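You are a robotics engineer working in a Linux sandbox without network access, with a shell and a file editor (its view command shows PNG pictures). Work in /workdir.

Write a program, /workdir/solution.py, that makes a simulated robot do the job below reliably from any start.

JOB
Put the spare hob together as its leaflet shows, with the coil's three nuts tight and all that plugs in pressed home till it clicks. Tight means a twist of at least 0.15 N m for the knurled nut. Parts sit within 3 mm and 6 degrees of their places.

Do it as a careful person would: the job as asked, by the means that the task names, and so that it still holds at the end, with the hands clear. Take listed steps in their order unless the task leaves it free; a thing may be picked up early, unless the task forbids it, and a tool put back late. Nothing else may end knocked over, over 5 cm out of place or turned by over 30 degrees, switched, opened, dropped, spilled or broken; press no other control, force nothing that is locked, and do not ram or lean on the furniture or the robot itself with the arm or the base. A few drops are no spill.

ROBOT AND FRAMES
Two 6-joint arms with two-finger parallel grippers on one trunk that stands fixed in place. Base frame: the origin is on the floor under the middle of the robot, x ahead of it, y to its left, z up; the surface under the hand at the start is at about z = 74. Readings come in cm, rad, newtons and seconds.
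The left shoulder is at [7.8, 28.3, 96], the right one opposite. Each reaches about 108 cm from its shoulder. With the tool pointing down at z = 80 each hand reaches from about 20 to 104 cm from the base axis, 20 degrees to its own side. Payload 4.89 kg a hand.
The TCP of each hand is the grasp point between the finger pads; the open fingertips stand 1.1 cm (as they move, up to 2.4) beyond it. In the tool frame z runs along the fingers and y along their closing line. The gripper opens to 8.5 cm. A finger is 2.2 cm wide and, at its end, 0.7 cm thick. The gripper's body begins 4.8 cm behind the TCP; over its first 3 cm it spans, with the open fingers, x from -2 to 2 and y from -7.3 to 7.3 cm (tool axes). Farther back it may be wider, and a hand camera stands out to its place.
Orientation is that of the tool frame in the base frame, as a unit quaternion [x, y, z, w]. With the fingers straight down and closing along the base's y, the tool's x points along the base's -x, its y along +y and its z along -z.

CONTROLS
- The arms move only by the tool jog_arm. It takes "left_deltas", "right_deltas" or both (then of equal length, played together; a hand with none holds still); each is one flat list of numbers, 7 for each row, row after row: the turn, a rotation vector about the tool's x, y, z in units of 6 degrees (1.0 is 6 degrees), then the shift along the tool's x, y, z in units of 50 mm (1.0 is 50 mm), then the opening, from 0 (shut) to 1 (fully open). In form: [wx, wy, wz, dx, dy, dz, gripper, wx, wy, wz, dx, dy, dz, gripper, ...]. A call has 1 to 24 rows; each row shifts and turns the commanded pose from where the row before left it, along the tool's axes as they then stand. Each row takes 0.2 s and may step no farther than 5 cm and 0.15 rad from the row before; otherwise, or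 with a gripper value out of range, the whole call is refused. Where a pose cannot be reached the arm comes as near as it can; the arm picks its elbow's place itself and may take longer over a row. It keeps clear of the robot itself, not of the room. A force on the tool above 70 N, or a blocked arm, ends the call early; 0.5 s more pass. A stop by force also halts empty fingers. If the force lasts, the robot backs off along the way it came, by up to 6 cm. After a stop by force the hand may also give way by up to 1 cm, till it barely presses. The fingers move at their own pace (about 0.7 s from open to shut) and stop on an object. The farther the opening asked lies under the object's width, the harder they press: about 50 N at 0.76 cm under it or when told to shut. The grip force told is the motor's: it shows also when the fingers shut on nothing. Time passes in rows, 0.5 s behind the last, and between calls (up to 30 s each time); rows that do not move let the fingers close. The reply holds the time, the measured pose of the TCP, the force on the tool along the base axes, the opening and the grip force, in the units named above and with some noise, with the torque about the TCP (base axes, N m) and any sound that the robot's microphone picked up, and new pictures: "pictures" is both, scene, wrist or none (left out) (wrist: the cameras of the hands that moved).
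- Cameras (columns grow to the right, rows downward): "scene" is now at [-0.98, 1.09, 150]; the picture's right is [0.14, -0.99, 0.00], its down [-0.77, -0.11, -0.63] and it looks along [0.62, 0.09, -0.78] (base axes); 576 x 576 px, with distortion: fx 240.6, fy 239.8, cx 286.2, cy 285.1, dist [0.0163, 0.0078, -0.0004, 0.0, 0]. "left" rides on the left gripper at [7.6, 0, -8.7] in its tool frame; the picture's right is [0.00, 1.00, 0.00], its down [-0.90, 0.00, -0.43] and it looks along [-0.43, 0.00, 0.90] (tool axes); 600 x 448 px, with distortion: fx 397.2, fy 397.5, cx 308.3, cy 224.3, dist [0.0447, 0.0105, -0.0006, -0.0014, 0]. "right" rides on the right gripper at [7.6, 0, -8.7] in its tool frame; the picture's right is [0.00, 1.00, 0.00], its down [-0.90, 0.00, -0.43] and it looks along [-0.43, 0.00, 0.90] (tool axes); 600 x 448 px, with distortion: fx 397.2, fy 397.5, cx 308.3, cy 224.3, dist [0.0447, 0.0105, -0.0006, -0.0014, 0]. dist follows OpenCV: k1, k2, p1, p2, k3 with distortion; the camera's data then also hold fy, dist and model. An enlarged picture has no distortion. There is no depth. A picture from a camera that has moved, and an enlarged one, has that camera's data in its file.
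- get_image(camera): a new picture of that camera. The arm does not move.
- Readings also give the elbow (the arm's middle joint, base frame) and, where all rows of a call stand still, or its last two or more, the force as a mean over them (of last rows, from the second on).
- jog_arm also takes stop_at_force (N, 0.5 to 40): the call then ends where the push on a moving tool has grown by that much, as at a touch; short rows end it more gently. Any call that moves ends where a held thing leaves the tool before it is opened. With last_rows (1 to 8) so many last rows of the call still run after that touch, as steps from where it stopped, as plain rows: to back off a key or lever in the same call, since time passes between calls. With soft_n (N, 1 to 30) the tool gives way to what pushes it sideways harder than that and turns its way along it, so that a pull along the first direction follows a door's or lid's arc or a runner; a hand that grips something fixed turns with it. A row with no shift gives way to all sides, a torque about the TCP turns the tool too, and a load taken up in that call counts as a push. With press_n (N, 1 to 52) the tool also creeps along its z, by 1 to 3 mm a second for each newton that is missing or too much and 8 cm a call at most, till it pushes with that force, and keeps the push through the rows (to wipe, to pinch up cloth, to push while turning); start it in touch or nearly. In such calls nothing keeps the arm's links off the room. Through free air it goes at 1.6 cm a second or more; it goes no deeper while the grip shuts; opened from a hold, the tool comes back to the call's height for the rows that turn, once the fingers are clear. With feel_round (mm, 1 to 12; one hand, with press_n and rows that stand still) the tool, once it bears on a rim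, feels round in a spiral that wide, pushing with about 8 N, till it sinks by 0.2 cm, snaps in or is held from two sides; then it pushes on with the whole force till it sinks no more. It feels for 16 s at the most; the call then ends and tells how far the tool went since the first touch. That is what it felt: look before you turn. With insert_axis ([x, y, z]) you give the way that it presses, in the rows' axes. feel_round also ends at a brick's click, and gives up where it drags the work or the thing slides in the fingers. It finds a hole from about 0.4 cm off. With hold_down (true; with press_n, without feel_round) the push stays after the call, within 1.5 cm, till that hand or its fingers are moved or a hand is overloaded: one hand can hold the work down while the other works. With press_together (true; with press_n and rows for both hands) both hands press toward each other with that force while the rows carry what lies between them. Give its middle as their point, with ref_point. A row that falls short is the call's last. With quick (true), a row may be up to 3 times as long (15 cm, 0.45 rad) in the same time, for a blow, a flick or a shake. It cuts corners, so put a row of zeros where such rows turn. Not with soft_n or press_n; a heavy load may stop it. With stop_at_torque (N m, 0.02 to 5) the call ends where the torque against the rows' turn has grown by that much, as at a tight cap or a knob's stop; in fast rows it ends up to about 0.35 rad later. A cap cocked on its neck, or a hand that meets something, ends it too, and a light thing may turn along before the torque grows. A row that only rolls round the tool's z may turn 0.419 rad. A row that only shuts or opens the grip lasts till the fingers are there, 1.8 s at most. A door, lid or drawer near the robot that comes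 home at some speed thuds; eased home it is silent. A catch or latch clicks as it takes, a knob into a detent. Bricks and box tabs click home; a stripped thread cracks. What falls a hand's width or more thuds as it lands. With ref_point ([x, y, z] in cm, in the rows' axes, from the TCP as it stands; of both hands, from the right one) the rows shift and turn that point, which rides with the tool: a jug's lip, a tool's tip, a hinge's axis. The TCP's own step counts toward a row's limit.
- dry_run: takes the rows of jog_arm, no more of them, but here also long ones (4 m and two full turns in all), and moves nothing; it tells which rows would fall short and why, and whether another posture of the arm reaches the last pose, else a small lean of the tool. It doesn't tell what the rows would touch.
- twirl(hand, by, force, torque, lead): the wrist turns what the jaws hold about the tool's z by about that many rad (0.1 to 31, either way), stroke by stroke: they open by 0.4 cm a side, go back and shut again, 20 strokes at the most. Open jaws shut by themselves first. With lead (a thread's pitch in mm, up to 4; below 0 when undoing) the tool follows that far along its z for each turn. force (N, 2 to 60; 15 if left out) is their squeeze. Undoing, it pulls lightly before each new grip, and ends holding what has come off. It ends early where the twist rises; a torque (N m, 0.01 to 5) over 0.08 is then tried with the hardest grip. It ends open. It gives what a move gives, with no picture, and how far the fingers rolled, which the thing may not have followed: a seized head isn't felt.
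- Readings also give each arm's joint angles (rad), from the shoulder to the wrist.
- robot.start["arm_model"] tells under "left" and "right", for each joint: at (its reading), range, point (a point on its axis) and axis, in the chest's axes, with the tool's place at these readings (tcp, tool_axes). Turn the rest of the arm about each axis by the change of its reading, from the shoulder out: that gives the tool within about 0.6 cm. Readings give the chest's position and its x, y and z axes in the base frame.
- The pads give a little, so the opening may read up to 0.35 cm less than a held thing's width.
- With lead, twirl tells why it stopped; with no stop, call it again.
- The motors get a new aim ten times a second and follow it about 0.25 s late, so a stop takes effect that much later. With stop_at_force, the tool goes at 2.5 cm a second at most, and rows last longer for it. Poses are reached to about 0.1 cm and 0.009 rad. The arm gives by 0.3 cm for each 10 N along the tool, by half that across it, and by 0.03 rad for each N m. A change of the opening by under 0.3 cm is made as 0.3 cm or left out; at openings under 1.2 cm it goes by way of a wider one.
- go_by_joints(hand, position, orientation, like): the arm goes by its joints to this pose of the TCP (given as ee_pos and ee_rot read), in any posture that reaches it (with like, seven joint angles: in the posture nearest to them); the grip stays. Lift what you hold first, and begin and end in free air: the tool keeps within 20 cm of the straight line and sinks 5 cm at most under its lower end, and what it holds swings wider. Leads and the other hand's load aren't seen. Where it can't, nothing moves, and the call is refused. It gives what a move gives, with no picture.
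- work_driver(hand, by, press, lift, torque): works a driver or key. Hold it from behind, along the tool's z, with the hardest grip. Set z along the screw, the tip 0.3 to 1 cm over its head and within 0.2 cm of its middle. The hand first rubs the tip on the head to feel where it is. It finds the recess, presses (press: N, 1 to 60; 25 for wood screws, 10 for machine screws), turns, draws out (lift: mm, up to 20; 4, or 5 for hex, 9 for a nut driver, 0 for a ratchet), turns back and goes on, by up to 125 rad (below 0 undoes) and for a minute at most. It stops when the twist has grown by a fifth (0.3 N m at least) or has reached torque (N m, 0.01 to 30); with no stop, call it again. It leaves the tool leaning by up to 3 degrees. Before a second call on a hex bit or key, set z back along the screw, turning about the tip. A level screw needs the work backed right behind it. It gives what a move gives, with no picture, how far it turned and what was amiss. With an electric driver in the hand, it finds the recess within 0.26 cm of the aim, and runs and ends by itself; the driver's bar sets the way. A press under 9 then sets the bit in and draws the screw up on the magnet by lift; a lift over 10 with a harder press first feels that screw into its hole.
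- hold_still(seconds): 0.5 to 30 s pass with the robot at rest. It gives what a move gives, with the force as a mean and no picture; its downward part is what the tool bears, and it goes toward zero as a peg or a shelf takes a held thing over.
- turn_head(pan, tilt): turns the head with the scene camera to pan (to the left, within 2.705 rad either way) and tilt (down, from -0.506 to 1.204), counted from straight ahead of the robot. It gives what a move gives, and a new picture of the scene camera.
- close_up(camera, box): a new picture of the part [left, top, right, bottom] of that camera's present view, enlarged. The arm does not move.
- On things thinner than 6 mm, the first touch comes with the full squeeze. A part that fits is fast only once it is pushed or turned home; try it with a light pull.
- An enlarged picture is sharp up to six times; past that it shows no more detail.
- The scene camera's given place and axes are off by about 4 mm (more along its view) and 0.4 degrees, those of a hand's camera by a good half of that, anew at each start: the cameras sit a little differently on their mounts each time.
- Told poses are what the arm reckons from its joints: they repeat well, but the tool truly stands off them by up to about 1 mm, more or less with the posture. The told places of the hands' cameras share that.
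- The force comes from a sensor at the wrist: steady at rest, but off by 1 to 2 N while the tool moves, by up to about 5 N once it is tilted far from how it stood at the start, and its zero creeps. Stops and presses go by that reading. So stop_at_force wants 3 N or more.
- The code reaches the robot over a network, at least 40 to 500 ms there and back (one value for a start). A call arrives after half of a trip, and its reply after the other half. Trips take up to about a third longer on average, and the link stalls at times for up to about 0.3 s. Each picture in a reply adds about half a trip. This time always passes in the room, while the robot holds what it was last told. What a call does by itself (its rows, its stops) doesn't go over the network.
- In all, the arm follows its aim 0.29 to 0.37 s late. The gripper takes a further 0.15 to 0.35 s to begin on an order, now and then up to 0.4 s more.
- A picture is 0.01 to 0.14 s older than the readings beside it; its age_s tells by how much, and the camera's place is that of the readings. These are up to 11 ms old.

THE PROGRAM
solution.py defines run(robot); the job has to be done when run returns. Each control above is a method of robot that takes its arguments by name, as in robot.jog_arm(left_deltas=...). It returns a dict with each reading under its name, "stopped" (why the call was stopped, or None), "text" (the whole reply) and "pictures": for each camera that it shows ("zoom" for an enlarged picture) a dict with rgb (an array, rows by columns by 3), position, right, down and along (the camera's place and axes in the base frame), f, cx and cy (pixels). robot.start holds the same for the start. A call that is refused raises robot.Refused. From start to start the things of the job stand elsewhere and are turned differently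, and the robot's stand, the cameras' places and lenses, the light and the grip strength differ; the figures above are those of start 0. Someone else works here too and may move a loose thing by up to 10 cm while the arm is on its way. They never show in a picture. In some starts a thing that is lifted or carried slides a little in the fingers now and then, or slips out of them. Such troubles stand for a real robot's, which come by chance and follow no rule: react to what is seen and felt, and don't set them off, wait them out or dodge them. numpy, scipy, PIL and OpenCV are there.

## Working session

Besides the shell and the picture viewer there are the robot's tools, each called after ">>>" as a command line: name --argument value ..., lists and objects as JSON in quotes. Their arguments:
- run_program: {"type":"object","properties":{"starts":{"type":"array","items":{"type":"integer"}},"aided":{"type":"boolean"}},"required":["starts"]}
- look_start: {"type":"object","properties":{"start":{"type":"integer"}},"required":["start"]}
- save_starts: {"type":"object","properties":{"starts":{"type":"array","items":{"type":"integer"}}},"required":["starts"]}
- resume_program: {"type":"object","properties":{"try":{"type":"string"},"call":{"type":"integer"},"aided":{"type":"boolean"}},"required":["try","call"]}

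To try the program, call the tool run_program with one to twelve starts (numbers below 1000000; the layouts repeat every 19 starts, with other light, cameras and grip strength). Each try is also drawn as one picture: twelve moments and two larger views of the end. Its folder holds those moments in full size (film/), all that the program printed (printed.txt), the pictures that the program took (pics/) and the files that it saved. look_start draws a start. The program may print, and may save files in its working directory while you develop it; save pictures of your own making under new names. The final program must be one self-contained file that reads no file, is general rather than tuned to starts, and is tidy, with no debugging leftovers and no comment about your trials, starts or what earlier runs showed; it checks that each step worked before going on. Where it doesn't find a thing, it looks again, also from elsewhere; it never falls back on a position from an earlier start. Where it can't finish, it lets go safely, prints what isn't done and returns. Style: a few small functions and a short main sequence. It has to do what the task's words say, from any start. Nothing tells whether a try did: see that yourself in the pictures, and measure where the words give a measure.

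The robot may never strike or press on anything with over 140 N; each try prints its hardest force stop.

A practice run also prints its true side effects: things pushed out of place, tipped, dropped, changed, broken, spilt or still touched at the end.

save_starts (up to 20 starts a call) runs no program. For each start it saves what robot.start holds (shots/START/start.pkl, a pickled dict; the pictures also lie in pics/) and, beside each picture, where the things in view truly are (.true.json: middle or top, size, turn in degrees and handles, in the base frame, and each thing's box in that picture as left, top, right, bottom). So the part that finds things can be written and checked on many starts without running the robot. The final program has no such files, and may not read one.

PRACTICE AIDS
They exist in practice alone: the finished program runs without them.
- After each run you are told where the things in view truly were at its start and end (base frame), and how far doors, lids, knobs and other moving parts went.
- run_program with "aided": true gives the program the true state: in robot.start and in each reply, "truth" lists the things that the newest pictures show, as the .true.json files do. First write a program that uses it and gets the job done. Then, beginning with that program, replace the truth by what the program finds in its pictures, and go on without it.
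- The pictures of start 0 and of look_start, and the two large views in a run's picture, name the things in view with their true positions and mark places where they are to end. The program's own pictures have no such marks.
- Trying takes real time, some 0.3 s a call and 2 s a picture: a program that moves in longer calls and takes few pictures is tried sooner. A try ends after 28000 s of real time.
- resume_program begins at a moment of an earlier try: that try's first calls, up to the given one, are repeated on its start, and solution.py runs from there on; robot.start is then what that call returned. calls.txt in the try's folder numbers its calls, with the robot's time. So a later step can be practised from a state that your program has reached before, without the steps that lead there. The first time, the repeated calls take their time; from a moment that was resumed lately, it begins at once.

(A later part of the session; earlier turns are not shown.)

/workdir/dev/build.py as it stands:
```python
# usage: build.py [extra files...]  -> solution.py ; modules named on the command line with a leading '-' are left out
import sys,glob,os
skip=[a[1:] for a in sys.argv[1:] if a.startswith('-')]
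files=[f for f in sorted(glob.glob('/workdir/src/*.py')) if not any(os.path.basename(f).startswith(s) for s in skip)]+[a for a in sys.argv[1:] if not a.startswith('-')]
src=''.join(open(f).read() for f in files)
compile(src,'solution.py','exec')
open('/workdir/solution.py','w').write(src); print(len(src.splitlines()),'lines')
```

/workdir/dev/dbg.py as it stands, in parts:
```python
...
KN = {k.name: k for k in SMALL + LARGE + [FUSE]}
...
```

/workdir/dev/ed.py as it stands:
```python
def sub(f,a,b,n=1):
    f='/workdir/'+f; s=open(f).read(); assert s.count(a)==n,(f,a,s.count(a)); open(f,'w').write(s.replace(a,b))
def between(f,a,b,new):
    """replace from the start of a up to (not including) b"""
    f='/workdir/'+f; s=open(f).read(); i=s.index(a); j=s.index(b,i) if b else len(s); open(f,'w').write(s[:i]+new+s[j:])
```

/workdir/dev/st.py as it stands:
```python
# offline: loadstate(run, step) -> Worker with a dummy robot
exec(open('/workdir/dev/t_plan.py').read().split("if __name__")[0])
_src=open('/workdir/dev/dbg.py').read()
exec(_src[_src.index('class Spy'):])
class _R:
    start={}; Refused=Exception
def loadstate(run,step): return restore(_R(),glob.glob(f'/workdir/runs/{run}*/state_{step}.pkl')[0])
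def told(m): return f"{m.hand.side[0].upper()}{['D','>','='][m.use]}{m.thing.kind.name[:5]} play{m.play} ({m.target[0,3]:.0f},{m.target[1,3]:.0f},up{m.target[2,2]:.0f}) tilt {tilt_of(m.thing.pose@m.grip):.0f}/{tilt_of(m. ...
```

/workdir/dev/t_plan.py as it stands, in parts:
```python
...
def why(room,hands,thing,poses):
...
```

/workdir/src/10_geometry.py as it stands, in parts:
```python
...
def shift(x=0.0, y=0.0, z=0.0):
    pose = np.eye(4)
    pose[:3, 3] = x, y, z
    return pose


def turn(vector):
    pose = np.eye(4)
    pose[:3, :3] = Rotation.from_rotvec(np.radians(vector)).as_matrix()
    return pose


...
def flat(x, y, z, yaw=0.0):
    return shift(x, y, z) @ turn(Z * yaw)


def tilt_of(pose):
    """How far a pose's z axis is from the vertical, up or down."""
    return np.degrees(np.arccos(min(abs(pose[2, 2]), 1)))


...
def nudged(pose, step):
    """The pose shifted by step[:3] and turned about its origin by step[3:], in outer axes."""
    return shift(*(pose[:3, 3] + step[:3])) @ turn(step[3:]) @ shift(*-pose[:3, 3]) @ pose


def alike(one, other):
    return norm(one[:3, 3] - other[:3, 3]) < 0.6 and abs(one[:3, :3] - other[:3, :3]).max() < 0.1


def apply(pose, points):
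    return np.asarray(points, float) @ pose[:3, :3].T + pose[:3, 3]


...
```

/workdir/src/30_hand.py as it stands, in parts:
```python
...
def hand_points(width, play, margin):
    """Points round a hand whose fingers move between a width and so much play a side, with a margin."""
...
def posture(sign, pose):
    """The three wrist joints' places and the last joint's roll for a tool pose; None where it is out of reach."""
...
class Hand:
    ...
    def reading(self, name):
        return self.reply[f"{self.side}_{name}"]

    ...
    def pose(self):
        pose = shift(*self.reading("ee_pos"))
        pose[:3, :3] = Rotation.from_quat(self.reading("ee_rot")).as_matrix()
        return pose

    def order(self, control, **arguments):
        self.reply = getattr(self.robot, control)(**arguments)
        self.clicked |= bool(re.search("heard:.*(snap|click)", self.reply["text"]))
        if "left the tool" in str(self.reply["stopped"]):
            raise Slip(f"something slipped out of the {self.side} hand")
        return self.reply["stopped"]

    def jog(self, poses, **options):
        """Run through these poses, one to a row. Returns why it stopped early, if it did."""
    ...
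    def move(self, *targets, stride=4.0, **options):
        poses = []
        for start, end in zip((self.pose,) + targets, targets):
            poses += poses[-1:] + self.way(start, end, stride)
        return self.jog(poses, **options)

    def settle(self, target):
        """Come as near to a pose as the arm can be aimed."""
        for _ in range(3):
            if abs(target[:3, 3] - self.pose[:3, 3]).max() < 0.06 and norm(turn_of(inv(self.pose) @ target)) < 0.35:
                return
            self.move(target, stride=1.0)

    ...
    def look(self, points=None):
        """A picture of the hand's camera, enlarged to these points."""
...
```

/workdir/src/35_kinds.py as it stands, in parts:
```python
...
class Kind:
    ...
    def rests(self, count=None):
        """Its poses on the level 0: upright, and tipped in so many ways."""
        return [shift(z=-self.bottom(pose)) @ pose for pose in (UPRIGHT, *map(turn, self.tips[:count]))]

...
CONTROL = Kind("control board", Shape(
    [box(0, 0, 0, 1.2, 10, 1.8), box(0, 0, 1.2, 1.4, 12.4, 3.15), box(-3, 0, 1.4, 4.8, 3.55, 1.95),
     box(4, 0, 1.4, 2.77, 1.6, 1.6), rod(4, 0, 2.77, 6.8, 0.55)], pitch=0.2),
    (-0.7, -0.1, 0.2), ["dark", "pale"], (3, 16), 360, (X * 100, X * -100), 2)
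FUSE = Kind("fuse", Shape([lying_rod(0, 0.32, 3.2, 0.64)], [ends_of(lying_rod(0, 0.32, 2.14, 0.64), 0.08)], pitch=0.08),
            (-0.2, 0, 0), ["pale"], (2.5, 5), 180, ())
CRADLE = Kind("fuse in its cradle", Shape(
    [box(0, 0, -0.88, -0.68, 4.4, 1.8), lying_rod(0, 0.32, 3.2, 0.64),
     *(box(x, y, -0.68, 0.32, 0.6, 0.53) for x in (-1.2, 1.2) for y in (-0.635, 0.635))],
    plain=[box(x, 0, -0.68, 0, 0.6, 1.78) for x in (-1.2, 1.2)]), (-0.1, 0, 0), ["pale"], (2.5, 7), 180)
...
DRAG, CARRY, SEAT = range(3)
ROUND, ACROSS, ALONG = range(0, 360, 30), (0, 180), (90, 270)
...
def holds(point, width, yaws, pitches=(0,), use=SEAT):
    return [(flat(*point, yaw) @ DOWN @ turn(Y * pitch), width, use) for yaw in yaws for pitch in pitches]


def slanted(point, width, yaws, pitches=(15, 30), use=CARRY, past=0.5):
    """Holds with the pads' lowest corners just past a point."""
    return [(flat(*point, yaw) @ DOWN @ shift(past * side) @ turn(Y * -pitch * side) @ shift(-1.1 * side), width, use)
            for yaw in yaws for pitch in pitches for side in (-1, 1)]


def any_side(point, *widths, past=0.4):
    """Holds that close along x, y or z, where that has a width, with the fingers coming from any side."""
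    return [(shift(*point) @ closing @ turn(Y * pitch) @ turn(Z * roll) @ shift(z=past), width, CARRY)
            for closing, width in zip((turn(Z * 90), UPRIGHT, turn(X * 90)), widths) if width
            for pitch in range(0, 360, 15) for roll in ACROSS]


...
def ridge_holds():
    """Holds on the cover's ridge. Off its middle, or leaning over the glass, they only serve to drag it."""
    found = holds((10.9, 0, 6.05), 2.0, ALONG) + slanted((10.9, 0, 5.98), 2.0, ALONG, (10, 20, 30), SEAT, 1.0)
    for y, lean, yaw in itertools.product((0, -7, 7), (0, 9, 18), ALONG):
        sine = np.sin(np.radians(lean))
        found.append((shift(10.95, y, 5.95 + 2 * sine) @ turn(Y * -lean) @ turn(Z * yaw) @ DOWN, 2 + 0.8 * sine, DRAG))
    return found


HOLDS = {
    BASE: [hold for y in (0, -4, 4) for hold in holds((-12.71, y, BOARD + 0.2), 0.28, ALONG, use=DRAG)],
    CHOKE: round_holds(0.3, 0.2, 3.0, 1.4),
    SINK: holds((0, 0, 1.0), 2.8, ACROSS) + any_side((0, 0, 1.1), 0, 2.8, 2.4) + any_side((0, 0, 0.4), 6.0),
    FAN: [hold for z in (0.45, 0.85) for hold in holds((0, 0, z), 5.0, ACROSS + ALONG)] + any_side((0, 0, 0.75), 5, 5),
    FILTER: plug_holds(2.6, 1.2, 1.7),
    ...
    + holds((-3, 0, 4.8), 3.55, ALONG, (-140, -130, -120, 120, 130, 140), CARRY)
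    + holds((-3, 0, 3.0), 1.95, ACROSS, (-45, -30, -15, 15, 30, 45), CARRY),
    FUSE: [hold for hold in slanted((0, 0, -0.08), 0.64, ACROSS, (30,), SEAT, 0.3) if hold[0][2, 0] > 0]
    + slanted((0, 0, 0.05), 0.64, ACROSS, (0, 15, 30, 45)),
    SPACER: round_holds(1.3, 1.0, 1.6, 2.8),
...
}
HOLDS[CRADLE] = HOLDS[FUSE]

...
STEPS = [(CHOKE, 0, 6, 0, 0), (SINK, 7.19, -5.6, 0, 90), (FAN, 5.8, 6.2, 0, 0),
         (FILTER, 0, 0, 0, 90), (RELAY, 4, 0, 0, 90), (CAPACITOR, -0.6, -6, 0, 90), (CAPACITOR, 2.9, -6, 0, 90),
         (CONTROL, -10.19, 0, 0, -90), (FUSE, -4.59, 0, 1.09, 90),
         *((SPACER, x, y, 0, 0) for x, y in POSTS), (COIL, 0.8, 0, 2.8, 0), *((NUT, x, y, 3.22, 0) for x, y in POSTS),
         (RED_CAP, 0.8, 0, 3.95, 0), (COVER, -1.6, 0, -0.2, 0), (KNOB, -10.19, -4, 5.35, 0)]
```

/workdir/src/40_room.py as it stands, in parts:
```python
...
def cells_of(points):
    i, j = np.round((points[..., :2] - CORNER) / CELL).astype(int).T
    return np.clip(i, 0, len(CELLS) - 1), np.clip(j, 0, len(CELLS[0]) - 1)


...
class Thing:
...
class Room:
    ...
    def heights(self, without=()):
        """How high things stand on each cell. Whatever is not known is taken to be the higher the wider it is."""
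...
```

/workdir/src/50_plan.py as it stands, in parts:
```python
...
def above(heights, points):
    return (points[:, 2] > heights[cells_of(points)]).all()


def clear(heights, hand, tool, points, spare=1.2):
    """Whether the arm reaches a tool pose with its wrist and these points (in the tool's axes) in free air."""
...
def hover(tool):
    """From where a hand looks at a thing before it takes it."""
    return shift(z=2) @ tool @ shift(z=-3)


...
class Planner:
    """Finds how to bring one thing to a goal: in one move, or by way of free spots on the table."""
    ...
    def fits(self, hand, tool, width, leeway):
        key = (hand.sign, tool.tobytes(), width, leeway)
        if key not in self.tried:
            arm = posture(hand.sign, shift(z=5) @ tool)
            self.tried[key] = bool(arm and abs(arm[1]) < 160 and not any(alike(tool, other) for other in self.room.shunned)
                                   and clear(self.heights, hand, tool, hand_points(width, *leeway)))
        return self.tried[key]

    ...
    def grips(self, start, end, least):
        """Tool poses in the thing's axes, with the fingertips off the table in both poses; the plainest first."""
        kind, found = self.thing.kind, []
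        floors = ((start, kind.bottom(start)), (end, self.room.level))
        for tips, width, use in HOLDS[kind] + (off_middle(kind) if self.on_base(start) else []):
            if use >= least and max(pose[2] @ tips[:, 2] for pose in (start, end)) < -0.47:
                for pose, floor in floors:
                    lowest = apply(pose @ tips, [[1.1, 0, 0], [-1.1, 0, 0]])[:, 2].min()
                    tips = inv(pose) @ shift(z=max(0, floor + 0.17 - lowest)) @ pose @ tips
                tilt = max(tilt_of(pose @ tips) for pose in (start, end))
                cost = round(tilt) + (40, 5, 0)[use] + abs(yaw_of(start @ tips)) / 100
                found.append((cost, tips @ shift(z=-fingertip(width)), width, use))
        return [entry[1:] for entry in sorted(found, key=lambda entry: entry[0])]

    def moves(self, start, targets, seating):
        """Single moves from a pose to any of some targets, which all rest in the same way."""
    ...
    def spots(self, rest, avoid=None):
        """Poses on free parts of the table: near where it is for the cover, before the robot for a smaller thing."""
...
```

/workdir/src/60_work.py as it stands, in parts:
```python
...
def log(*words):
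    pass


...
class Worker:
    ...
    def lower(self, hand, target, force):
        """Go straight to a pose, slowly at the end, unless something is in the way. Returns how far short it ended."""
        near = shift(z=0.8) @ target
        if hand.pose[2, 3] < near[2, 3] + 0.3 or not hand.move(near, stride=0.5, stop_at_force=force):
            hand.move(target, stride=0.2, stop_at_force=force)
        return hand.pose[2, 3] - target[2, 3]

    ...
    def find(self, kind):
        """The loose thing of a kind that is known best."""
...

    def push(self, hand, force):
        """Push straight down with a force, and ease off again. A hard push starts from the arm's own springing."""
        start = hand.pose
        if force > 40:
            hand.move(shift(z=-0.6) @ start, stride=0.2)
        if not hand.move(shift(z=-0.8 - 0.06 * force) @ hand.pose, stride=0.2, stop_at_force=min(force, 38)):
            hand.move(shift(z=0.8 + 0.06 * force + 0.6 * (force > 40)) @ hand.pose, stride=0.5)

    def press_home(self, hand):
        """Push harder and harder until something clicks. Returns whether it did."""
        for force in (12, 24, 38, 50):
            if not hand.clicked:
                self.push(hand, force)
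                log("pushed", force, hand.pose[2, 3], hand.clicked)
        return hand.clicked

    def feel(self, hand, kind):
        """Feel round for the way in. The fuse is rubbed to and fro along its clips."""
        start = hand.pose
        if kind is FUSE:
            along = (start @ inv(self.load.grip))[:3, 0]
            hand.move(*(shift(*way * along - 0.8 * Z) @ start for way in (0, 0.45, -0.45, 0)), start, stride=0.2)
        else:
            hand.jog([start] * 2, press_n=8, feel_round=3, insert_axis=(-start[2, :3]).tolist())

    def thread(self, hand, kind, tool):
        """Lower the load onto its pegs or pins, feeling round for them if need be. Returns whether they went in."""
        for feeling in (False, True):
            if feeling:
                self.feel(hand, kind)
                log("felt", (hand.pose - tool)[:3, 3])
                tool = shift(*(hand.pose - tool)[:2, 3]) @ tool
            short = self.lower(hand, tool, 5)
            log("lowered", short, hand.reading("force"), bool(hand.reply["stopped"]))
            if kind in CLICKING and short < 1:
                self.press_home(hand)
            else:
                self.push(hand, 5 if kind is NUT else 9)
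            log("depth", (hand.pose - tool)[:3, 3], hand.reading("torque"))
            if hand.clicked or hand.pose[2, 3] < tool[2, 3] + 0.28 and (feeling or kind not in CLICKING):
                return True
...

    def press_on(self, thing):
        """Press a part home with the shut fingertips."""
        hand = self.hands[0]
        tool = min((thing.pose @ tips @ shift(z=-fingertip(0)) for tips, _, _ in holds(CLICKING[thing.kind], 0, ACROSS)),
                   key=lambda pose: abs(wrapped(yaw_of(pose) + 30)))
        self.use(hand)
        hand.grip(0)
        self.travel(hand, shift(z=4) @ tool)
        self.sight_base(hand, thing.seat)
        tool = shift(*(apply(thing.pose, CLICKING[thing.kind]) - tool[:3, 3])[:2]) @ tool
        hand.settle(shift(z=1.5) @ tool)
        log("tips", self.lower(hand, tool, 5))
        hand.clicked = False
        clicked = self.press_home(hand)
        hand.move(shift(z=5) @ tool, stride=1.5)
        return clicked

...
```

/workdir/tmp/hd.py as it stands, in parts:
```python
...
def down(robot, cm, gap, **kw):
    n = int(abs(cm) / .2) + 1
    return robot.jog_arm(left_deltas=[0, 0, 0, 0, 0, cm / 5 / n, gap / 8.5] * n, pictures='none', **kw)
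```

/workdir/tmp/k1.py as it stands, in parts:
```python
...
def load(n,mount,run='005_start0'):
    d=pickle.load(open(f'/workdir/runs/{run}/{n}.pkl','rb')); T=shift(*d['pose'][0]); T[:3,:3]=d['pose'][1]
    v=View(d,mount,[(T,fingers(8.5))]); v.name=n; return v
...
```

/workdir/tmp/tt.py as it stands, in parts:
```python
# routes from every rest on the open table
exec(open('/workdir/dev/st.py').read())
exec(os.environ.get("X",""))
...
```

View /workdir/tmp/a.png

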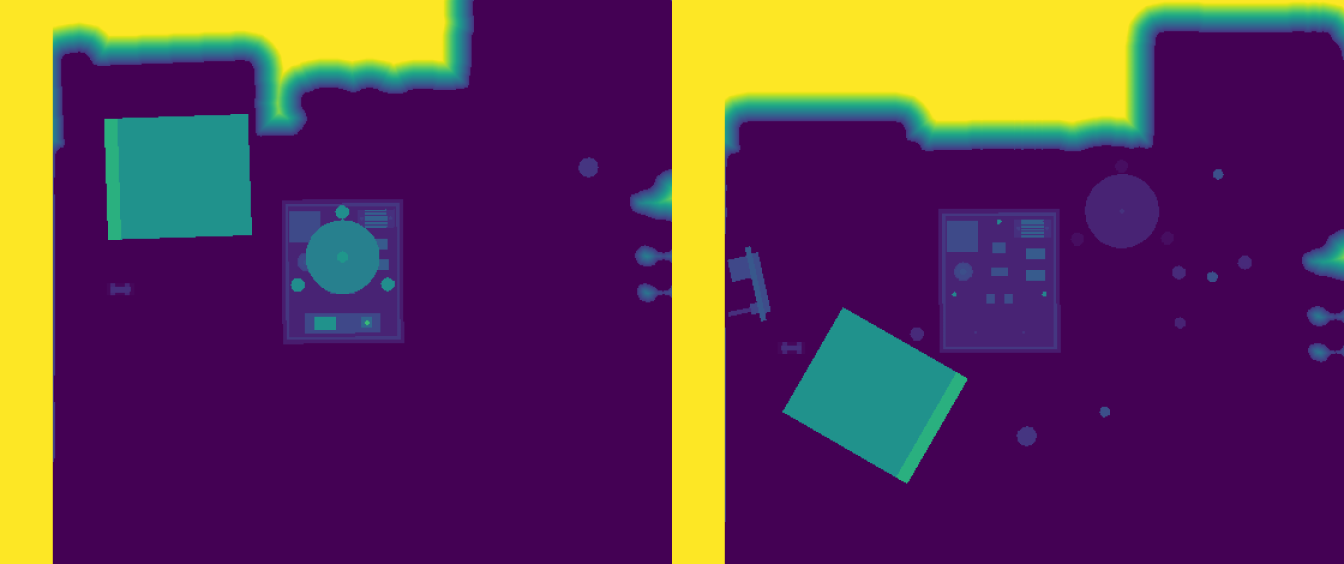

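```bash
cd /workdir && cat > tmp/t1.py <<'E'
exec(open('/workdir/dev/st.py').read())
def reasons(w,thing,lee,without=()):
    P=Planner(w.room,w.hands,thing,without); h=w.hands[0]; out=[]
    for grip,width,use in P.grips(thing.pose,thing.pose,0):
        for tag,tool in (('at',thing.pose@grip),('hover',hover(thing.pose@grip))):
            arm=posture(1,shift(z=5)@tool); a2=posture(1,tool)
            if not arm or not a2: r='reach'
            elif abs(arm[1])>=160: r='roll'
            else:
                b=(a2[0][:,None]+7.5*BALL).reshape(-1,3); loc=hand_points(width,*lee); pts=apply(tool,loc); d=pts[:,2]-P.heights[cells_of(pts)]
                r=f'ball y{b[:,1].max():.1f}' if not above(P.heights,b) else f'hand {loc[d.argmin()].round(1)} {pts[d.argmin()].round(1)}' if d.min()<=0 else 'ok'
            if r!='ok': break
        out.append(f'use{use} tilt{tilt_of(tool):.0f} z{tool[:3,2].round(1)} x{tool[:3,0].round(1)} at{(thing.pose@grip)[:3,3].round(0)} {tag} {r}')
    return out
w=loadstate('023_start39','end'); c=w.find(COVER); print(*reasons(w,c,LEEWAYS[2]),sep='\n')
w=loadstate('023_start45','end'); c=w.find(CONTROL); print(c.pose.round(2),*reasons(w,c,LEEWAYS[2]),sep='\n')
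E
python3 tmp/t1.py | sed 's/np.float64//g; s/array//g; s/  */ /g'; python3 dev/t_plan.py 1
```

```text
use2 tilt0 z[ 0. 0. -1.] x[-1. -0. -0.] at[94. 49. 82.] at ball y66.7
use2 tilt0 z[-0. -0. -1.] x[ 1. 0. -0.] at[94. 49. 82.] at roll
use2 tilt10 z[-0.2 -0. -1. ] x[-1. -0. 0.2] at[94. 49. 83.] at reach
use2 tilt10 z[ 0.2 0. -1. ] x[-1. -0. -0.2] at[94. 49. 83.] at ball y66.4
use2 tilt10 z[ 0.2 0. -1. ] x[1. 0. 0.2] at[94. 49. 83.] at roll
use2 tilt10 z[-0.2 -0. -1. ] x[ 1. 0. -0.2] at[94. 49. 83.] at reach
use2 tilt20 z[-0.3 -0. -0.9] x[-0.9 -0. 0.3] at[95. 49. 83.] at reach
use2 tilt20 z[ 0.3 0. -0.9] x[-0.9 -0. -0.3] at[93. 49. 83.] at ball y66.2
use2 tilt20 z[ 0.3 0. -0.9] x[0.9 0. 0.3] at[93. 49. 83.] at roll
use2 tilt20 z[-0.3 -0. -0.9] x[ 0.9 0. -0.3] at[95. 49. 83.] at reach
use2 tilt30 z[-0.5 -0. -0.9] x[-0.9 -0. 0.5] at[95. 49. 83.] at reach
use2 tilt30 z[ 0.5 0. -0.9] x[-0.9 -0. -0.5] at[93. 49. 83.] at ball y66.1
use2 tilt30 z[ 0.5 0. -0.9] x[0.9 0. 0.5] at[93. 49. 83.] at roll
use2 tilt30 z[-0.5 -0. -0.9] x[ 0.9 0. -0.5] at[95. 49. 83.] at reach
use0 tilt0 z[ 0. 0. -1.] x[-1. -0. -0.] at[94. 49. 82.] at ball y66.7
use0 tilt0 z[ 0. 0. -1.] x[-1. -0. -0.] at[101. 49. 82.] at reach
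use0 tilt0 z[ 0. 0. -1.] x[-1. -0. -0.] at[87. 49. 82.] at ball y66.3
use0 tilt0 z[-0. -0. -1.] x[ 1. 0. -0.] at[94. 49. 82.] at roll
use0 tilt0 z[-0. -0. -1.] x[ 1. 0. -0.] at[101. 49. 82.] at reach
use0 tilt0 z[-0. -0. -1.] x[ 1. 0. -0.] at[87. 49. 82.] at roll
use0 tilt9 z[-0. 0.2 -1. ] x[-1. -0. -0.] at[94. 49. 83.] at ball y63.1
use0 tilt9 z[-0. 0.2 -1. ] x[-1. -0. -0.] at[101. 49. 83.] at reach
use0 tilt9 z[-0. 0.2 -1. ] x[-1. -0. -0.] at[87. 49. 83.] at ball y62.7
use0 tilt9 z[-0. 0.2 -1. ] x[ 1. 0. -0.] at[94. 49. 83.] at roll
use0 tilt9 z[-0. 0.2 -1. ] x[ 1. 0. -0.] at[101. 49. 83.] at reach
use0 tilt9 z[-0. 0.2 -1. ] x[ 1. 0. -0.] at[87. 49. 83.] at roll
use0 tilt18 z[-0. 0.3 -1. ] x[-1. -0. -0.] at[94. 48. 83.] at ball y59.6
use0 tilt18 z[-0. 0.3 -1. ] x[-1. -0. -0.] at[101. 49. 83.] at reach
use0 tilt18 z[-0. 0.3 -1. ] x[-1. -0. -0.] at[87. 48. 83.] at ball y59.3
use0 tilt18 z[-0. 0.3 -1. ] x[ 1. 0. -0.] at[94. 48. 83.] at roll
use0 tilt18 z[-0. 0.3 -1. ] x[ 1. 0. -0.] at[101. 49. 83.] at reach
use0 tilt18 z[-0. 0.3 -1. ] x[ 1. 0. -0.] at[87. 48. 83.] at roll
[[-0.98 -0.04 -0.21 76.86]
 [-0.21 0.17 0.96 52.72]
 [ 0. 0.98 -0.17 75.79]
 [ 0. 0. 0. 1. ]]
use1 tilt0 z[ 0. -0. -1.] x[-0.2 1. 0. ] at[79. 56. 78.] at ball y71.9
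use1 tilt0 z[ 0. 0. -1.] x[ 0.2 -1. -0. ] at[79. 56. 78.] at ball y71.9
use1 tilt10 z[ 0. -0.2 -1. ] x[-0.2 1. -0.2] at[79. 57. 78.] at ball y75.5
use1 tilt10 z[ 0. -0.2 -1. ] x[ 0.2 -1. 0.2] at[79. 57. 78.] at ball y75.5
use1 tilt20 z[ 0.1 -0.3 -0.9] x[-0.2 0.9 -0.3] at[79. 57. 77.] at ball y79.1
use1 tilt20 z[-0.1 0.3 -0.9] x[-0.2 0.9 0.3] at[79. 57. 77.] at ball y66.1
use1 tilt20 z[ 0.1 -0.3 -0.9] x[ 0.2 -0.9 0.3] at[79. 57. 77.] at ball y79.1
use1 tilt20 z[-0.1 0.3 -0.9] x[ 0.2 -0.9 -0.3] at[79. 57. 77.] at ball y66.1
use1 tilt30 z[-0.1 0.5 -0.9] x[-0.2 0.8 0.5] at[79. 57. 77.] at ball y62.8
use1 tilt30 z[-0.1 0.5 -0.9] x[ 0.2 -0.8 -0.5] at[79. 57. 77.] at ball y62.8
use1 tilt40 z[ 0.1 -0.6 -0.8] x[-0.2 0.7 -0.6] at[79. 58. 77.] at ball y85.5
use1 tilt40 z[-0.1 0.6 -0.8] x[-0.2 0.7 0.6] at[79. 57. 77.] at ball y59.7
use1 tilt40 z[ 0.1 -0.6 -0.8] x[ 0.2 -0.7 0.6] at[79. 58. 77.] at ball y85.5
use1 tilt40 z[-0.1 0.6 -0.8] x[ 0.2 -0.7 -0.6] at[79. 57. 77.] at ball y59.7
use1 tilt50 z[ 0.2 -0.7 -0.6] x[-0.1 0.6 -0.8] at[79. 58. 77.] at ball y88.5
use1 tilt50 z[ 0.2 -0.7 -0.6] x[ 0.1 -0.6 0.8] at[79. 58. 77.] at ball y88.5
use1 tilt55 z[ 0.2 -0.8 -0.6] x[-0.1 0.6 -0.8] at[79. 58. 77.] at ball y89.8
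use1 tilt55 z[ 0.2 -0.8 -0.6] x[ 0.1 -0.6 0.8] at[79. 58. 77.] at ball y89.8
use1 tilt60 z[ 0.2 -0.8 -0.5] x[-0.1 0.5 -0.9] at[79. 58. 76.] at ball y91.2
use1 tilt60 z[ 0.2 -0.8 -0.5] x[ 0.1 -0.5 0.9] at[79. 58. 76.] at ball y91.2Traceback (most recent call last):
  File "/workdir/dev/t_plan.py", line 26, in <module>
    room=loadroom(s); hands=[H('left',1),H('right',-1)]; t0=time.time(); out=[]
  File "/workdir/dev/t_plan.py", line 4, in loadroom
    th,bare,known,wall,front=pickle.load(open(f'/workdir/tmp/room{s}.pkl','rb'))
                                         ~~~~^^^^^^^^^^^^^^^^^^^^^^^^^^^^^^^^^^
FileNotFoundError: [Errno 2] No such file or directory: '/workdir/tmp/room1.pkl'
```

```bash
cd /workdir && ls tmp/room*.pkl | tr '\n' ' '; python3 - <<'E'
exec(open('dev/ed.py').read())
sub('src/35_kinds.py','(0, -7, 7), (0, 9, 18), ALONG)','(0, -7, 7), (0, 9, 17, 25), ALONG)')
sub('src/35_kinds.py','''    + holds((-3, 0, 3.0), 1.95, ACROSS, (-45, -30, -15, 15, 30, 45), CARRY),''','''    + holds((-3, 0, 3.0), 1.95, ACROSS, (-45, -30, -15, 15, 30, 45), CARRY) + any_side((-3, 0, 2.4), 0, 0, 4.8),''')
sub('src/50_plan.py','''            self.tried[key] = bool(arm and abs(arm[1]) < 160 and not any(alike(tool, other) for other in self.room.shunned)
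                                   and clear(self.heights, hand, tool, hand_points(width, *leeway)))''','''            self.tried[key] = bool(arm and abs(arm[1]) < 160 and not any(alike(tool, other) for other in self.room.shunned)
                                   and clear(self.heights, hand, tool, hand_points(width, *leeway), 0.4 + 1.6 * leeway[1]))''')
E
cat > tmp/tw.py <<'E'
# coverage near the wall: tw.py kindname n
exec(open('/workdir/dev/st.py').read())
kind=KN[sys.argv[1]]; rng=np.random.default_rng(0)
w=loadstate('023_start45','end'); room=w.room; room.shunned=[]
room.things=[t for t in room.things if t.kind not in (CONTROL,kind) or t.seat is not None]
step=next(s for s in STEPS if s[0] is kind); bad=[]; n=int(sys.argv[2]); t0=time.time()
for k in range(n):
    r=rng.integers(len(kind.rests())); yaw=rng.uniform(-180,180); pose=flat(rng.uniform(72,82),0,74,yaw)@kind.rests()[r]
    gap=rng.uniform(0,4); pose=shift(y=room.wall-gap-apply(pose,kind.shape.skin)[:,1].max())@pose
    t=Thing(kind,pose); room.things.append(t)
    P=Planner(room,w.hands,t)
    m=next(P.moves(pose,P.spots(kind.rests()[r]),False),None)
    if not m: bad.append((int(r),round(yaw),round(gap,1)))
    room.things.remove(t)
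print(kind.name,len(bad),'of',n,sorted(bad),round(time.time()-t0))
E
(OMP_NUM_THREADS=1 python3 tmp/tw.py "control board" 120 & for k in fuse spacer nut; do OMP_NUM_THREADS=1 python3 tmp/tw.py $k 30; done; wait)
```

```text
tmp/room10.pkl tmp/room11.pkl tmp/room12.pkl tmp/room13.pkl tmp/room14.pkl tmp/room15.pkl tmp/room16.pkl tmp/room17.pkl tmp/room18.pkl tmp/room7.pkl tmp/room8.pkl tmp/room9.pkl fuse 20 of 30 [(0, -174, 3.7), (0, -150, 3.1), (0, -142, 3.7), (0, -135, 2.6), (0, -51, 1.3), (0, -34, 0.4), (0, -31, 2.8), (0, -27, 4.0), (0, -21, 2.0), (0, -5, 3.7), (0, -1, 3.1), (0, 29, 2.7), (0, 34, 1.6), (0, 38, 2.2), (0, 49, 0.2), (0, 140, 2.5), (0, 156, 2.9), (0, 157, 0.0), (0, 162, 3.0), (0, 173, 2.6)] 1
spacer 5 of 30 [(0, -34, 0.4), (1, -98, 0.3), (1, -83, 0.1), (1, -72, 0.1), (1, 107, 0.2)] 1
control board 42 of 120 [(1, -149, 1.3), (1, -148, 2.3), (1, -139, 0.0), (1, -139, 3.7), (1, -134, 0.3), (1, -98, 0.3), (1, -96, 2.6), (1, -72, 0.8), (1, -69, 3.5), (1, -57, 3.3), (1, -56, 3.9), (1, -54, 1.6), (1, 56, 0.3), (1, 61, 0.7), (1, 73, 0.5), (1, 84, 0.1), (1, 88, 0.6), (1, 98, 2.4), (1, 108, 3.3), (1, 113, 2.4), (1, 116, 0.9), (1, 117, 3.3), (1, 121, 1.3), (2, -131, 2.1), (2, -131, 2.9), (2, -125, 2.8), (2, -117, 1.5), (2, -117, 2.2), (2, -110, 2.1), (2, -107, 0.4), (2, -99, 1.7), (2, -83, 0.1), (2, -72, 0.1), (2, -66, 3.5), (2, -58, 3.6), (2, -49, 2.6), (2, 40, 1.0), (2, 65, 3.0), (2, 81, 0.8), (2, 89, 1.0), (2, 89, 1.7), (2, 119, 2.3)] 6
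nut 9 of 30 [(1, -34, 0.4), (1, 159, 0.4), (2, -131, 2.1), (2, -117, 2.2), (2, -83, 0.1), (2, -72, 0.1), (2, -58, 3.6), (2, 107, 0.2), (2, 109, 1.1)] 2
```

```bash
cd /workdir && cat > tmp/why.py <<'E'
def reasons(w,thing,lee,without=()):
    P=Planner(w.room,w.hands,thing,without); h=w.hands[0]; out=[]
    for grip,width,use in P.grips(thing.pose,thing.pose,0):
        for tag,tool in (('at',thing.pose@grip),('hover',hover(thing.pose@grip))):
            arm=posture(1,shift(z=5)@tool); a2=posture(1,tool)
            if not arm or not a2: r='reach'
            elif abs(arm[1])>=160: r='roll'
            else:
                b=(a2[0][:,None]+6.7*BALL).reshape(-1,3); loc=hand_points(width,*lee); pts=apply(tool,loc); d=pts[:,2]-P.heights[cells_of(pts)]
                r=f'ball y{b[:,1].max():.1f} z{b[:,2].min():.0f}' if not above(P.heights,b) else f'hand {loc[d.argmin()].round(1)} {pts[d.argmin()].round(1)}' if d.min()<=0 else 'ok'
            if r!='ok': break
        if tool[1,2]>0.2: out.append(f'w{width} tilt{tilt_of(tool):.0f} z{tool[:3,2].round(1)} x{tool[:3,0].round(1)} at{(thing.pose@grip)[:3,3].round(0)} {tag} {r}')
    return out
E
cat > tmp/t1.py <<'E'
exec(open('/workdir/dev/st.py').read()); exec(open('/workdir/tmp/why.py').read())
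w=loadstate('023_start45','end'); room=w.room; room.shunned=[]; c=w.find(CONTROL)
for r,yaw,gap in ((1,98,2.4),(2,-117,2.2)):
    pose=flat(77,0,74,yaw)@CONTROL.rests()[r]; c.pose=shift(y=room.wall-gap-apply(pose,CONTROL.shape.skin)[:,1].max())@pose
    print(r,yaw,*reasons(w,c,LEEWAYS[2]),sep='\n')
E
python3 tmp/t1.py | sed 's/np.float64//g; s/array//g; s/  */ /g'
```

```text
1
98
w4.8 tilt18 z[-0.2 0.2 -1. ] x[-0.1 1. 0.3] at[80. 47. 77.] at ball y59.2 z93
w4.8 tilt18 z[-0.2 0.2 -1. ] x[ 0.1 -1. -0.3] at[80. 47. 77.] at ball y59.2 z93
w4.8 tilt31 z[-0.2 0.5 -0.9] x[-0. 0.9 0.5] at[80. 47. 77.] at hand [-1.1 3.4 2.2] [83. 47.4 73.9]
w4.8 tilt31 z[-0.2 0.5 -0.9] x[ 0. -0.9 -0.5] at[80. 47. 77.] at hand [ 1.1 -3.4 2.2] [83. 47.4 73.9]
w4.8 tilt46 z[-0.2 0.7 -0.7] x[0. 0.7 0.7] at[80. 46. 77.] at hand [-1.1 3.4 2.2] [82.9 47.6 73.8]
w4.8 tilt46 z[-0.2 0.7 -0.7] x[-0. -0.7 -0.7] at[80. 46. 77.] at hand [ 1.1 -3.4 2.2] [82.9 47.6 73.8]
w4.8 tilt61 z[-0.2 0.8 -0.5] x[0.1 0.5 0.9] at[80. 46. 76.] at hand [-1.1 3.4 2.2] [82.9 47.9 73.7]
w4.8 tilt61 z[-0.2 0.8 -0.5] x[-0.1 -0.5 -0.9] at[80. 46. 76.] at hand [10.3 -1.8 -7.8] [82.7 34.5 71. ]
2
-117
w4.8 tilt18 z[-0. 0.3 -1. ] x[-0.5 -0.8 -0.3] at[81. 53. 77.] at ball y62.3 z93
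w4.8 tilt18 z[-0. 0.3 -1. ] x[0.5 0.8 0.3] at[81. 53. 77.] at ball y62.3 z93
w4.8 tilt31 z[ 0.1 0.5 -0.9] x[-0.5 -0.7 -0.5] at[80. 52. 77.] at hand [ 1.1 -3.4 2.2] [82.9 51.3 73.9]
w4.8 tilt31 z[ 0.1 0.5 -0.9] x[0.5 0.7 0.5] at[80. 52. 77.] at hand [-1.1 3.4 2.2] [82.9 51.3 73.9]
w3.55 tilt40 z[-0.6 0.3 -0.8] x[-0.7 0.3 0.6] at[82. 52. 77.] at reach
w3.55 tilt40 z[-0.6 0.3 -0.8] x[ 0.7 -0.3 -0.6] at[82. 52. 77.] at reach
w4.8 tilt46 z[ 0.2 0.7 -0.7] x[-0.4 -0.6 -0.7] at[80. 52. 77.] at hand [ 10.3 1.8 -10.9] [71.8 39.6 77.3]
w4.8 tilt46 z[ 0.2 0.7 -0.7] x[0.4 0.6 0.7] at[80. 52. 77.] at hand [-1.1 3.4 2.2] [83. 51.5 73.8]
w3.55 tilt50 z[-0.7 0.3 -0.6] x[-0.6 0.3 0.8] at[83. 52. 77.] at reach
w3.55 tilt50 z[-0.7 0.3 -0.6] x[ 0.6 -0.3 -0.8] at[83. 52. 77.] at reach
w3.55 tilt55 z[-0.7 0.4 -0.6] x[-0.5 0.3 0.8] at[83. 52. 77.] at reach
w3.55 tilt55 z[-0.7 0.4 -0.6] x[ 0.5 -0.3 -0.8] at[83. 52. 77.] at reach
w3.55 tilt60 z[-0.8 0.4 -0.5] x[-0.4 0.2 0.9] at[83. 52. 76.] at reach
w3.55 tilt60 z[-0.8 0.4 -0.5] x[ 0.4 -0.2 -0.9] at[83. 52. 76.] at reach
w4.8 tilt61 z[ 0.3 0.8 -0.5] x[-0.4 -0.4 -0.9] at[80. 52. 76.] at ball y51.3 z76
w4.8 tilt61 z[ 0.3 0.8 -0.5] x[0.4 0.4 0.9] at[80. 52. 76.] at ball y51.3 z76
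```

```bash
cd /workdir && python3 - <<'E'
exec(open('dev/ed.py').read())
sub('src/50_plan.py','lowest = apply(pose @ tips, [[1.1, 0, 0], [-1.1, 0, 0]])[:, 2].min()','lowest = apply(pose @ tips, CUBE * [1.1, width / 2 + 0.8, 0])[:, 2].min()')
sub('src/35_kinds.py','''    + slanted((0, 0, 0.05), 0.64, ACROSS, (0, 15, 30, 45)),''','''    + slanted((0, 0, 0.05), 0.64, ACROSS, (0, 15, 30, 45)) + slanted((0, 0, 0.05), 3.2, ALONG, (30, 45), past=0.1),''')
sub('src/35_kinds.py','HOLDS[CRADLE] = HOLDS[FUSE]','HOLDS[CRADLE] = [hold for hold in HOLDS[FUSE] if hold[1] < 1]')
E
(OMP_NUM_THREADS=1 python3 tmp/tw.py "control board" 120 & for k in fuse spacer nut; do OMP_NUM_THREADS=1 python3 tmp/tw.py $k 30; done; wait); cat tmp/tg.py | head -30
```

```text
fuse 7 of 30 [(0, -135, 2.6), (0, -51, 1.3), (0, -34, 0.4), (0, 34, 1.6), (0, 38, 2.2), (0, 49, 0.2), (0, 157, 0.0)] 2
spacer 5 of 30 [(0, -34, 0.4), (1, -98, 0.3), (1, -83, 0.1), (1, -72, 0.1), (1, 107, 0.2)] 1
control board 8 of 120 [(1, -149, 1.3), (1, -148, 2.3), (1, -139, 0.0), (1, -139, 3.7), (1, -134, 0.3), (2, 40, 1.0), (2, 89, 1.7), (2, 119, 2.3)] 4
nut 8 of 30 [(1, 159, 0.4), (2, -131, 2.1), (2, -117, 2.2), (2, -83, 0.1), (2, -72, 0.1), (2, -58, 3.6), (2, 107, 0.2), (2, 109, 1.1)] 1
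# fraction of random poses on the board that have a grip
exec(open('/workdir/dev/st.py').read())
exec(os.environ.get("X",""))
rng=np.random.default_rng(0); run=sys.argv[1]; tot=[0,0]; ims=[]
for step in map(int,sys.argv[2:]):
    w=loadstate(run,step); room=w.room; kind=STEPS[step][0]; t0=time.process_time()
    old=next(t for t in room.things if t.seat is None and t.kind in (kind,CRADLE if kind is FUSE else kind)); room.things.remove(old)
    H=room.heights(); res=[]; im=cv2.applyColorMap(np.uint8(np.clip((H-74)*32,0,255)),cv2.COLORMAP_BONE)
    while len(res)<30:
        rests=kind.rests(); r=0 if rng.random()<.55 else rng.integers(len(rests))
        pose=w.base.pose@flat(rng.uniform(-12,9),rng.uniform(-9,9),BOARD,rng.uniform(0,360))@shift(*-apply(rests[r],kind.shape.middle)[:2])@rests[r]
        pts=apply(pose,kind.shape.skin)
        if H[cells_of(pts)].max()>75.15: continue
        t=Thing(kind,pose); room.things.append(t)
        P=Planner(room,w.hands,t); m=P.route(seats(w.base.pose,STEPS[step]),True)
        res.append('-' if not m else str([l[0] for l in LEEWAYS].index(m.play))); room.things.remove(t)
        paint(im,(pts[:,1::-1]-CORNER[::-1])/CELL,(0,0,255) if not m else (0,200,0))
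    i,j=cells_of(w.base.middle); ims.append(cv2.resize(im[i-65:i+65,j-55:j+55][::-1,::-1],None,fx=2,fy=2))
    print(step,kind.name,''.join(sorted(res)),round(time.process_time()-t0),flush=True)
save(ims,5,1,f'/workdir/tmp/g{sys.argv[2]}.png')
```

```bash
cd /workdir && python3 - <<'E'
exec(open('dev/ed.py').read())
between('src/60_work.py','    def push(self','    def press_on(self','''    def push(self, hand, force):
        """Push down with a force, and ease off again. A hard push starts from the arm's own springing."""
        way = hand.give()
        if force > 40:
            hand.move(shift(*12 * way) @ hand.pose, stride=0.2)
        if not hand.move(shift(*(16 + 1.2 * force) * way) @ hand.pose, stride=0.2, stop_at_force=min(force, 38)):
            hand.move(shift(*-(16 + 1.2 * force + 12 * (force > 40)) * way) @ hand.pose, stride=0.5)

    def press_home(self, hand, most=50):
        """Push harder and harder until something clicks. Returns whether it did."""
        for force in (12, 24, 38, 50):
            if force <= most and not hand.clicked:
                self.push(hand, force)
                log("pushed", force, hand.pose[2, 3], hand.clicked)
        return hand.clicked

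    def rub(self, hand, force, steps):
        """Bear down on the load and move it about by some small steps, given in its own axes."""
        start, grip = hand.pose, self.load.grip
        borne = shift(*force * hand.give()) @ start @ inv(grip)
        hand.move(*(borne @ step @ grip for step in (UPRIGHT, *steps, UPRIGHT)), start, stride=0.2)

    def feel(self, hand, kind):
        """Feel round for the way in. The fuse is rubbed along its clips instead."""
        if kind is not FUSE:
            hand.jog([hand.pose] * 2, press_n=8, feel_round=3, insert_axis=(-hand.pose[2, :3]).tolist())
        for force in (18, 30):
            if kind is FUSE and not hand.clicked:
                self.rub(hand, force, [shift(0.5), shift(-0.5)])
                log("rubbed", force, hand.pose[2, 3], hand.clicked)

    def thread(self, hand, kind, tool):
        """Lower the load onto its pegs or pins, feeling round for them if need be. Returns whether they went in."""
        for feeling in (False, True):
            if feeling:
                self.feel(hand, kind)
                log("felt", (hand.pose - tool)[:3, 3])
                tool = shift(*(hand.pose - tool)[:2, 3]) @ tool
            short = self.lower(hand, tool, 5)
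            log("lowered", short, hand.reading("force"), bool(hand.reply["stopped"]))
            if kind in CLICKING and short < 1:
                self.press_home(hand, 50 if feeling else 24 if kind is FUSE else 38)
            else:
                self.push(hand, 5 if kind is NUT else 9)
            log("depth", (hand.pose - tool)[:3, 3], hand.reading("torque"))
            if hand.clicked or hand.pose[2, 3] < tool[2, 3] + 0.28 and (feeling or kind not in CLICKING):
                return True
        return False

''')
sub('src/30_hand.py','''    def order(self, control''','''    def give(self):
        """How far the arm has to be aimed past a touch for each newton of a push straight down.

        It is twice as soft along the tool as across it.
        """
        way = -Z - self.pose[2, 2] * self.pose[:3, 2]
        return -0.05 * way / way[2]

    def order(self, control''')
E
cat > tmp/x.py <<'E'
def GROUPS(w):
    rng = np.random.default_rng(int(w.hands[0].lens['f'] * 100)); real = w.thread
    ring = [shift(.2 * np.cos(a), .2 * np.sin(a)) for a in np.arange(9) * np.pi / 4]
    cross = [flat(x, y, 0, a) for x, y in ((.15, 0), (0, .15), (-.15, 0), (0, -.15)) for a in (1.2, -1.2)]
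    variants = dict(ring=ring, yaw=[turn(Z * a) for a in (1.5, -1.5)], cross=cross, feel=None)
    def thread(hand, kind, tool):
        if kind is FUSE:
            along = (tool @ inv(w.load.grip))[:3, 0]; off = .33 * rng.choice([-1, 1]); log('OFFSET', off)
            tool = shift(*off * along) @ tool; hand.settle(shift(z=1.0) @ tool)
        if kind is not COIL: return real(hand, kind, tool)
        real(hand, kind, tool); k = 0; home = shift(*(hand.pose - tool)[:2, 3]) @ tool
        for _ in range(30):
            aim = nudged(home, np.r_[rng.normal(0, .07, 2), 0, 0, 0, rng.normal(0, .35)])
            hand.move(shift(z=.8) @ aim, stride=.3); a = w.lower(hand, shift(z=-.3) @ aim, 5) - .3
            if a < .12: log('free', a); continue
            name = list(variants)[k % 4]; k += 1
            if name == 'feel': w.feel(hand, kind)
            else: w.rub(hand, 10, variants[name])
            b = w.lower(hand, shift(z=-.3) @ shift(*(hand.pose - aim)[:2, 3]) @ aim, 5) - .3
            hand.look(); log('TRY', name, a, b, [(t['centre'], t.get('yaw'), t.get('tilt')) for t in TRUTH[-1] if 'coil' in t['name']])
            if k == 16: break
        return True
    w.thread = thread
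    return (8, 9, 10, 11, 12), 0
E
python3 dev/build.py dev/dbg.py dev/e1.py tmp/x.py
```

```text
1860 lines
```

>>> run_program --starts '[43,44]' --aided true

```text
start 43: the program ran to its end; ended at 684 s after 403 calls; force stops 0; side effects: none; picture: runs/026_start43/film.png
truly, at the start (base frame, cm): fan middle [91.2, -29.5, 74.7], turned 104.0 degrees; heat sink middle [40.9, -26.5, 75.2], turned 94.0 degrees; copper choke middle [62.8, -19.3, 74.7], turned 110.0 degrees; copper coil middle [78.3, -8.6, 74.9], turned -93.0 degrees; white spacer middle [70.5, -27.4, 75.4], turned -69.0 degrees; white spacer middle [43.3, -12.3, 75.4], turned 62.0 degrees; white spacer middle [50.1, 6.4, 75.4], turned 91.0 degrees; glass-topped cover middle [72.9, 44.6, 77.7], turned -91.0 degrees; black capacitor middle [65.2, -3.8, 74.8], turned 13.0 degrees; black capacitor middle [69.0, -34.4, 74.8], turned -75.0 degrees; blue relay middle [51.9, 2.2, 74.9], turned -36.0 degrees; yellow filter middle [59.9, -12.1, 74.6], turned 141.0 degrees; fuse middle [55.8, 47.8, 75.2], turned -90.0 degrees; control board middle [41.1, 17.5, 75.2], turned -57.0 degrees; knurled nut middle [66.4, 28.2, 74.7], turned 16.0 degrees; knurled nut middle [82.1, 23.3, 74.7], turned -105.0 degrees
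truly, at the end (base frame, cm): fan middle [91.2, -29.5, 74.7], turned 104.0 degrees; heat sink middle [40.9, -26.5, 75.2], turned 94.0 degrees; copper choke middle [62.8, -19.3, 74.7], turned 110.0 degrees; copper coil middle [78.3, -8.6, 74.9], turned -93.0 degrees; white spacer middle [70.5, -27.4, 75.4], turned -69.0 degrees; white spacer middle [43.3, -12.3, 75.4], turned 62.0 degrees; white spacer middle [50.1, 6.4, 75.4], turned 91.0 degrees; glass-topped cover middle [72.9, 44.6, 77.7], turned -91.0 degrees; black capacitor middle [65.2, -3.8, 74.8], turned 13.0 degrees; black capacitor middle [69.0, -34.4, 74.8], turned -75.0 degrees; blue relay middle [51.9, 2.2, 74.9], turned -36.0 degrees; yellow filter middle [59.9, -12.1, 74.6], turned 141.0 degrees; fuse middle [64.1, 12.9, 76.8], turned 90.0 degrees; control board middle [41.1, 17.5, 75.2], turned -57.0 degrees; knurled nut middle [66.4, 28.2, 74.7], turned 16.0 degrees; knurled nut middle [82.1, 23.3, 74.7], turned -105.0 degrees
Trying again: the fuse does not sit right.
Trying again: the fuse is not where it was.
GAVE UP 8 the fuse is nowhere to be seen

start 44: the program ran to its end; ended at 1175 s after 655 calls; force stops 0; side effects: none; picture: runs/026_start44/film.png
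truly, at the start (base frame, cm): fan middle [73.7, -19.7, 74.7], turned -148.0 degrees; heat sink middle [65.6, -28.8, 75.2], turned -7.0 degrees; copper choke middle [53.5, 18.2, 74.7], turned -96.0 degrees; copper coil middle [88.5, -12.2, 74.9], turned -91.0 degrees; white spacer middle [76.4, -10.0, 75.4], turned 12.0 degrees; white spacer middle [46.4, -32.8, 75.4], turned 82.0 degrees; white spacer middle [65.8, 0.2, 75.4], turned 130.0 degrees; glass-topped cover middle [82.6, 43.6, 77.7], turned -106.0 degrees; black capacitor middle [55.4, -11.1, 74.8], turned 142.0 degrees; black capacitor middle [53.5, -0.7, 74.8], turned -10.0 degrees; blue relay middle [59.3, -2.9, 74.9], turned -38.0 degrees; yellow filter middle [73.7, -35.1, 74.6], turned -112.0 degrees; fuse middle [65.8, 47.8, 75.2], turned -90.0 degrees; control board middle [59.6, 43.5, 75.2], turned 60.0 degrees; knurled nut middle [57.5, 9.9, 74.7], turned -118.0 degrees; knurled nut middle [84.6, -23.9, 74.7], turned -171.0 degrees
truly, at the end (base frame, cm): fan middle [73.7, -19.7, 74.7], turned -148.0 degrees; heat sink middle [65.6, -28.8, 75.2], turned -7.0 degrees; copper choke middle [53.5, 18.2, 74.7], turned -96.0 degrees; copper coil middle [88.5, -12.2, 74.9], turned -91.0 degrees; white spacer middle [76.4, -10.0, 75.4], turned 12.0 degrees; white spacer middle [46.4, -32.8, 75.4], turned 82.0 degrees; white spacer middle [65.8, 0.2, 75.4], turned 130.0 degrees; glass-topped cover middle [84.0, 40.2, 77.7], turned 165.0 degrees; black capacitor middle [55.4, -11.1, 74.8], turned 142.0 degrees; black capacitor middle [53.5, -0.7, 74.8], turned -10.0 degrees; blue relay middle [59.3, -2.9, 74.9], turned -38.0 degrees; yellow filter middle [73.7, -35.1, 74.6], turned -112.0 degrees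; fuse middle [74.1, 14.0, 76.8], turned -91.0 degrees; control board middle [59.6, 43.5, 75.2], turned 60.0 degrees; knurled nut middle [57.5, 9.9, 74.7], turned -118.0 degrees; knurled nut middle [84.6, -23.9, 74.7], turned -171.0 degrees
Trying again: something slipped out of the left hand.
Trying again: the fuse does not sit right.
Trying again: something slipped out of the left hand.
Trying again: the fuse is not where it was.
Trying again: the fuse does not sit right.
Trying again: the fuse is not where it was.
Trying again: the fuse does not sit right.
GAVE UP 8 the hands cannot get the fuse to its place
```

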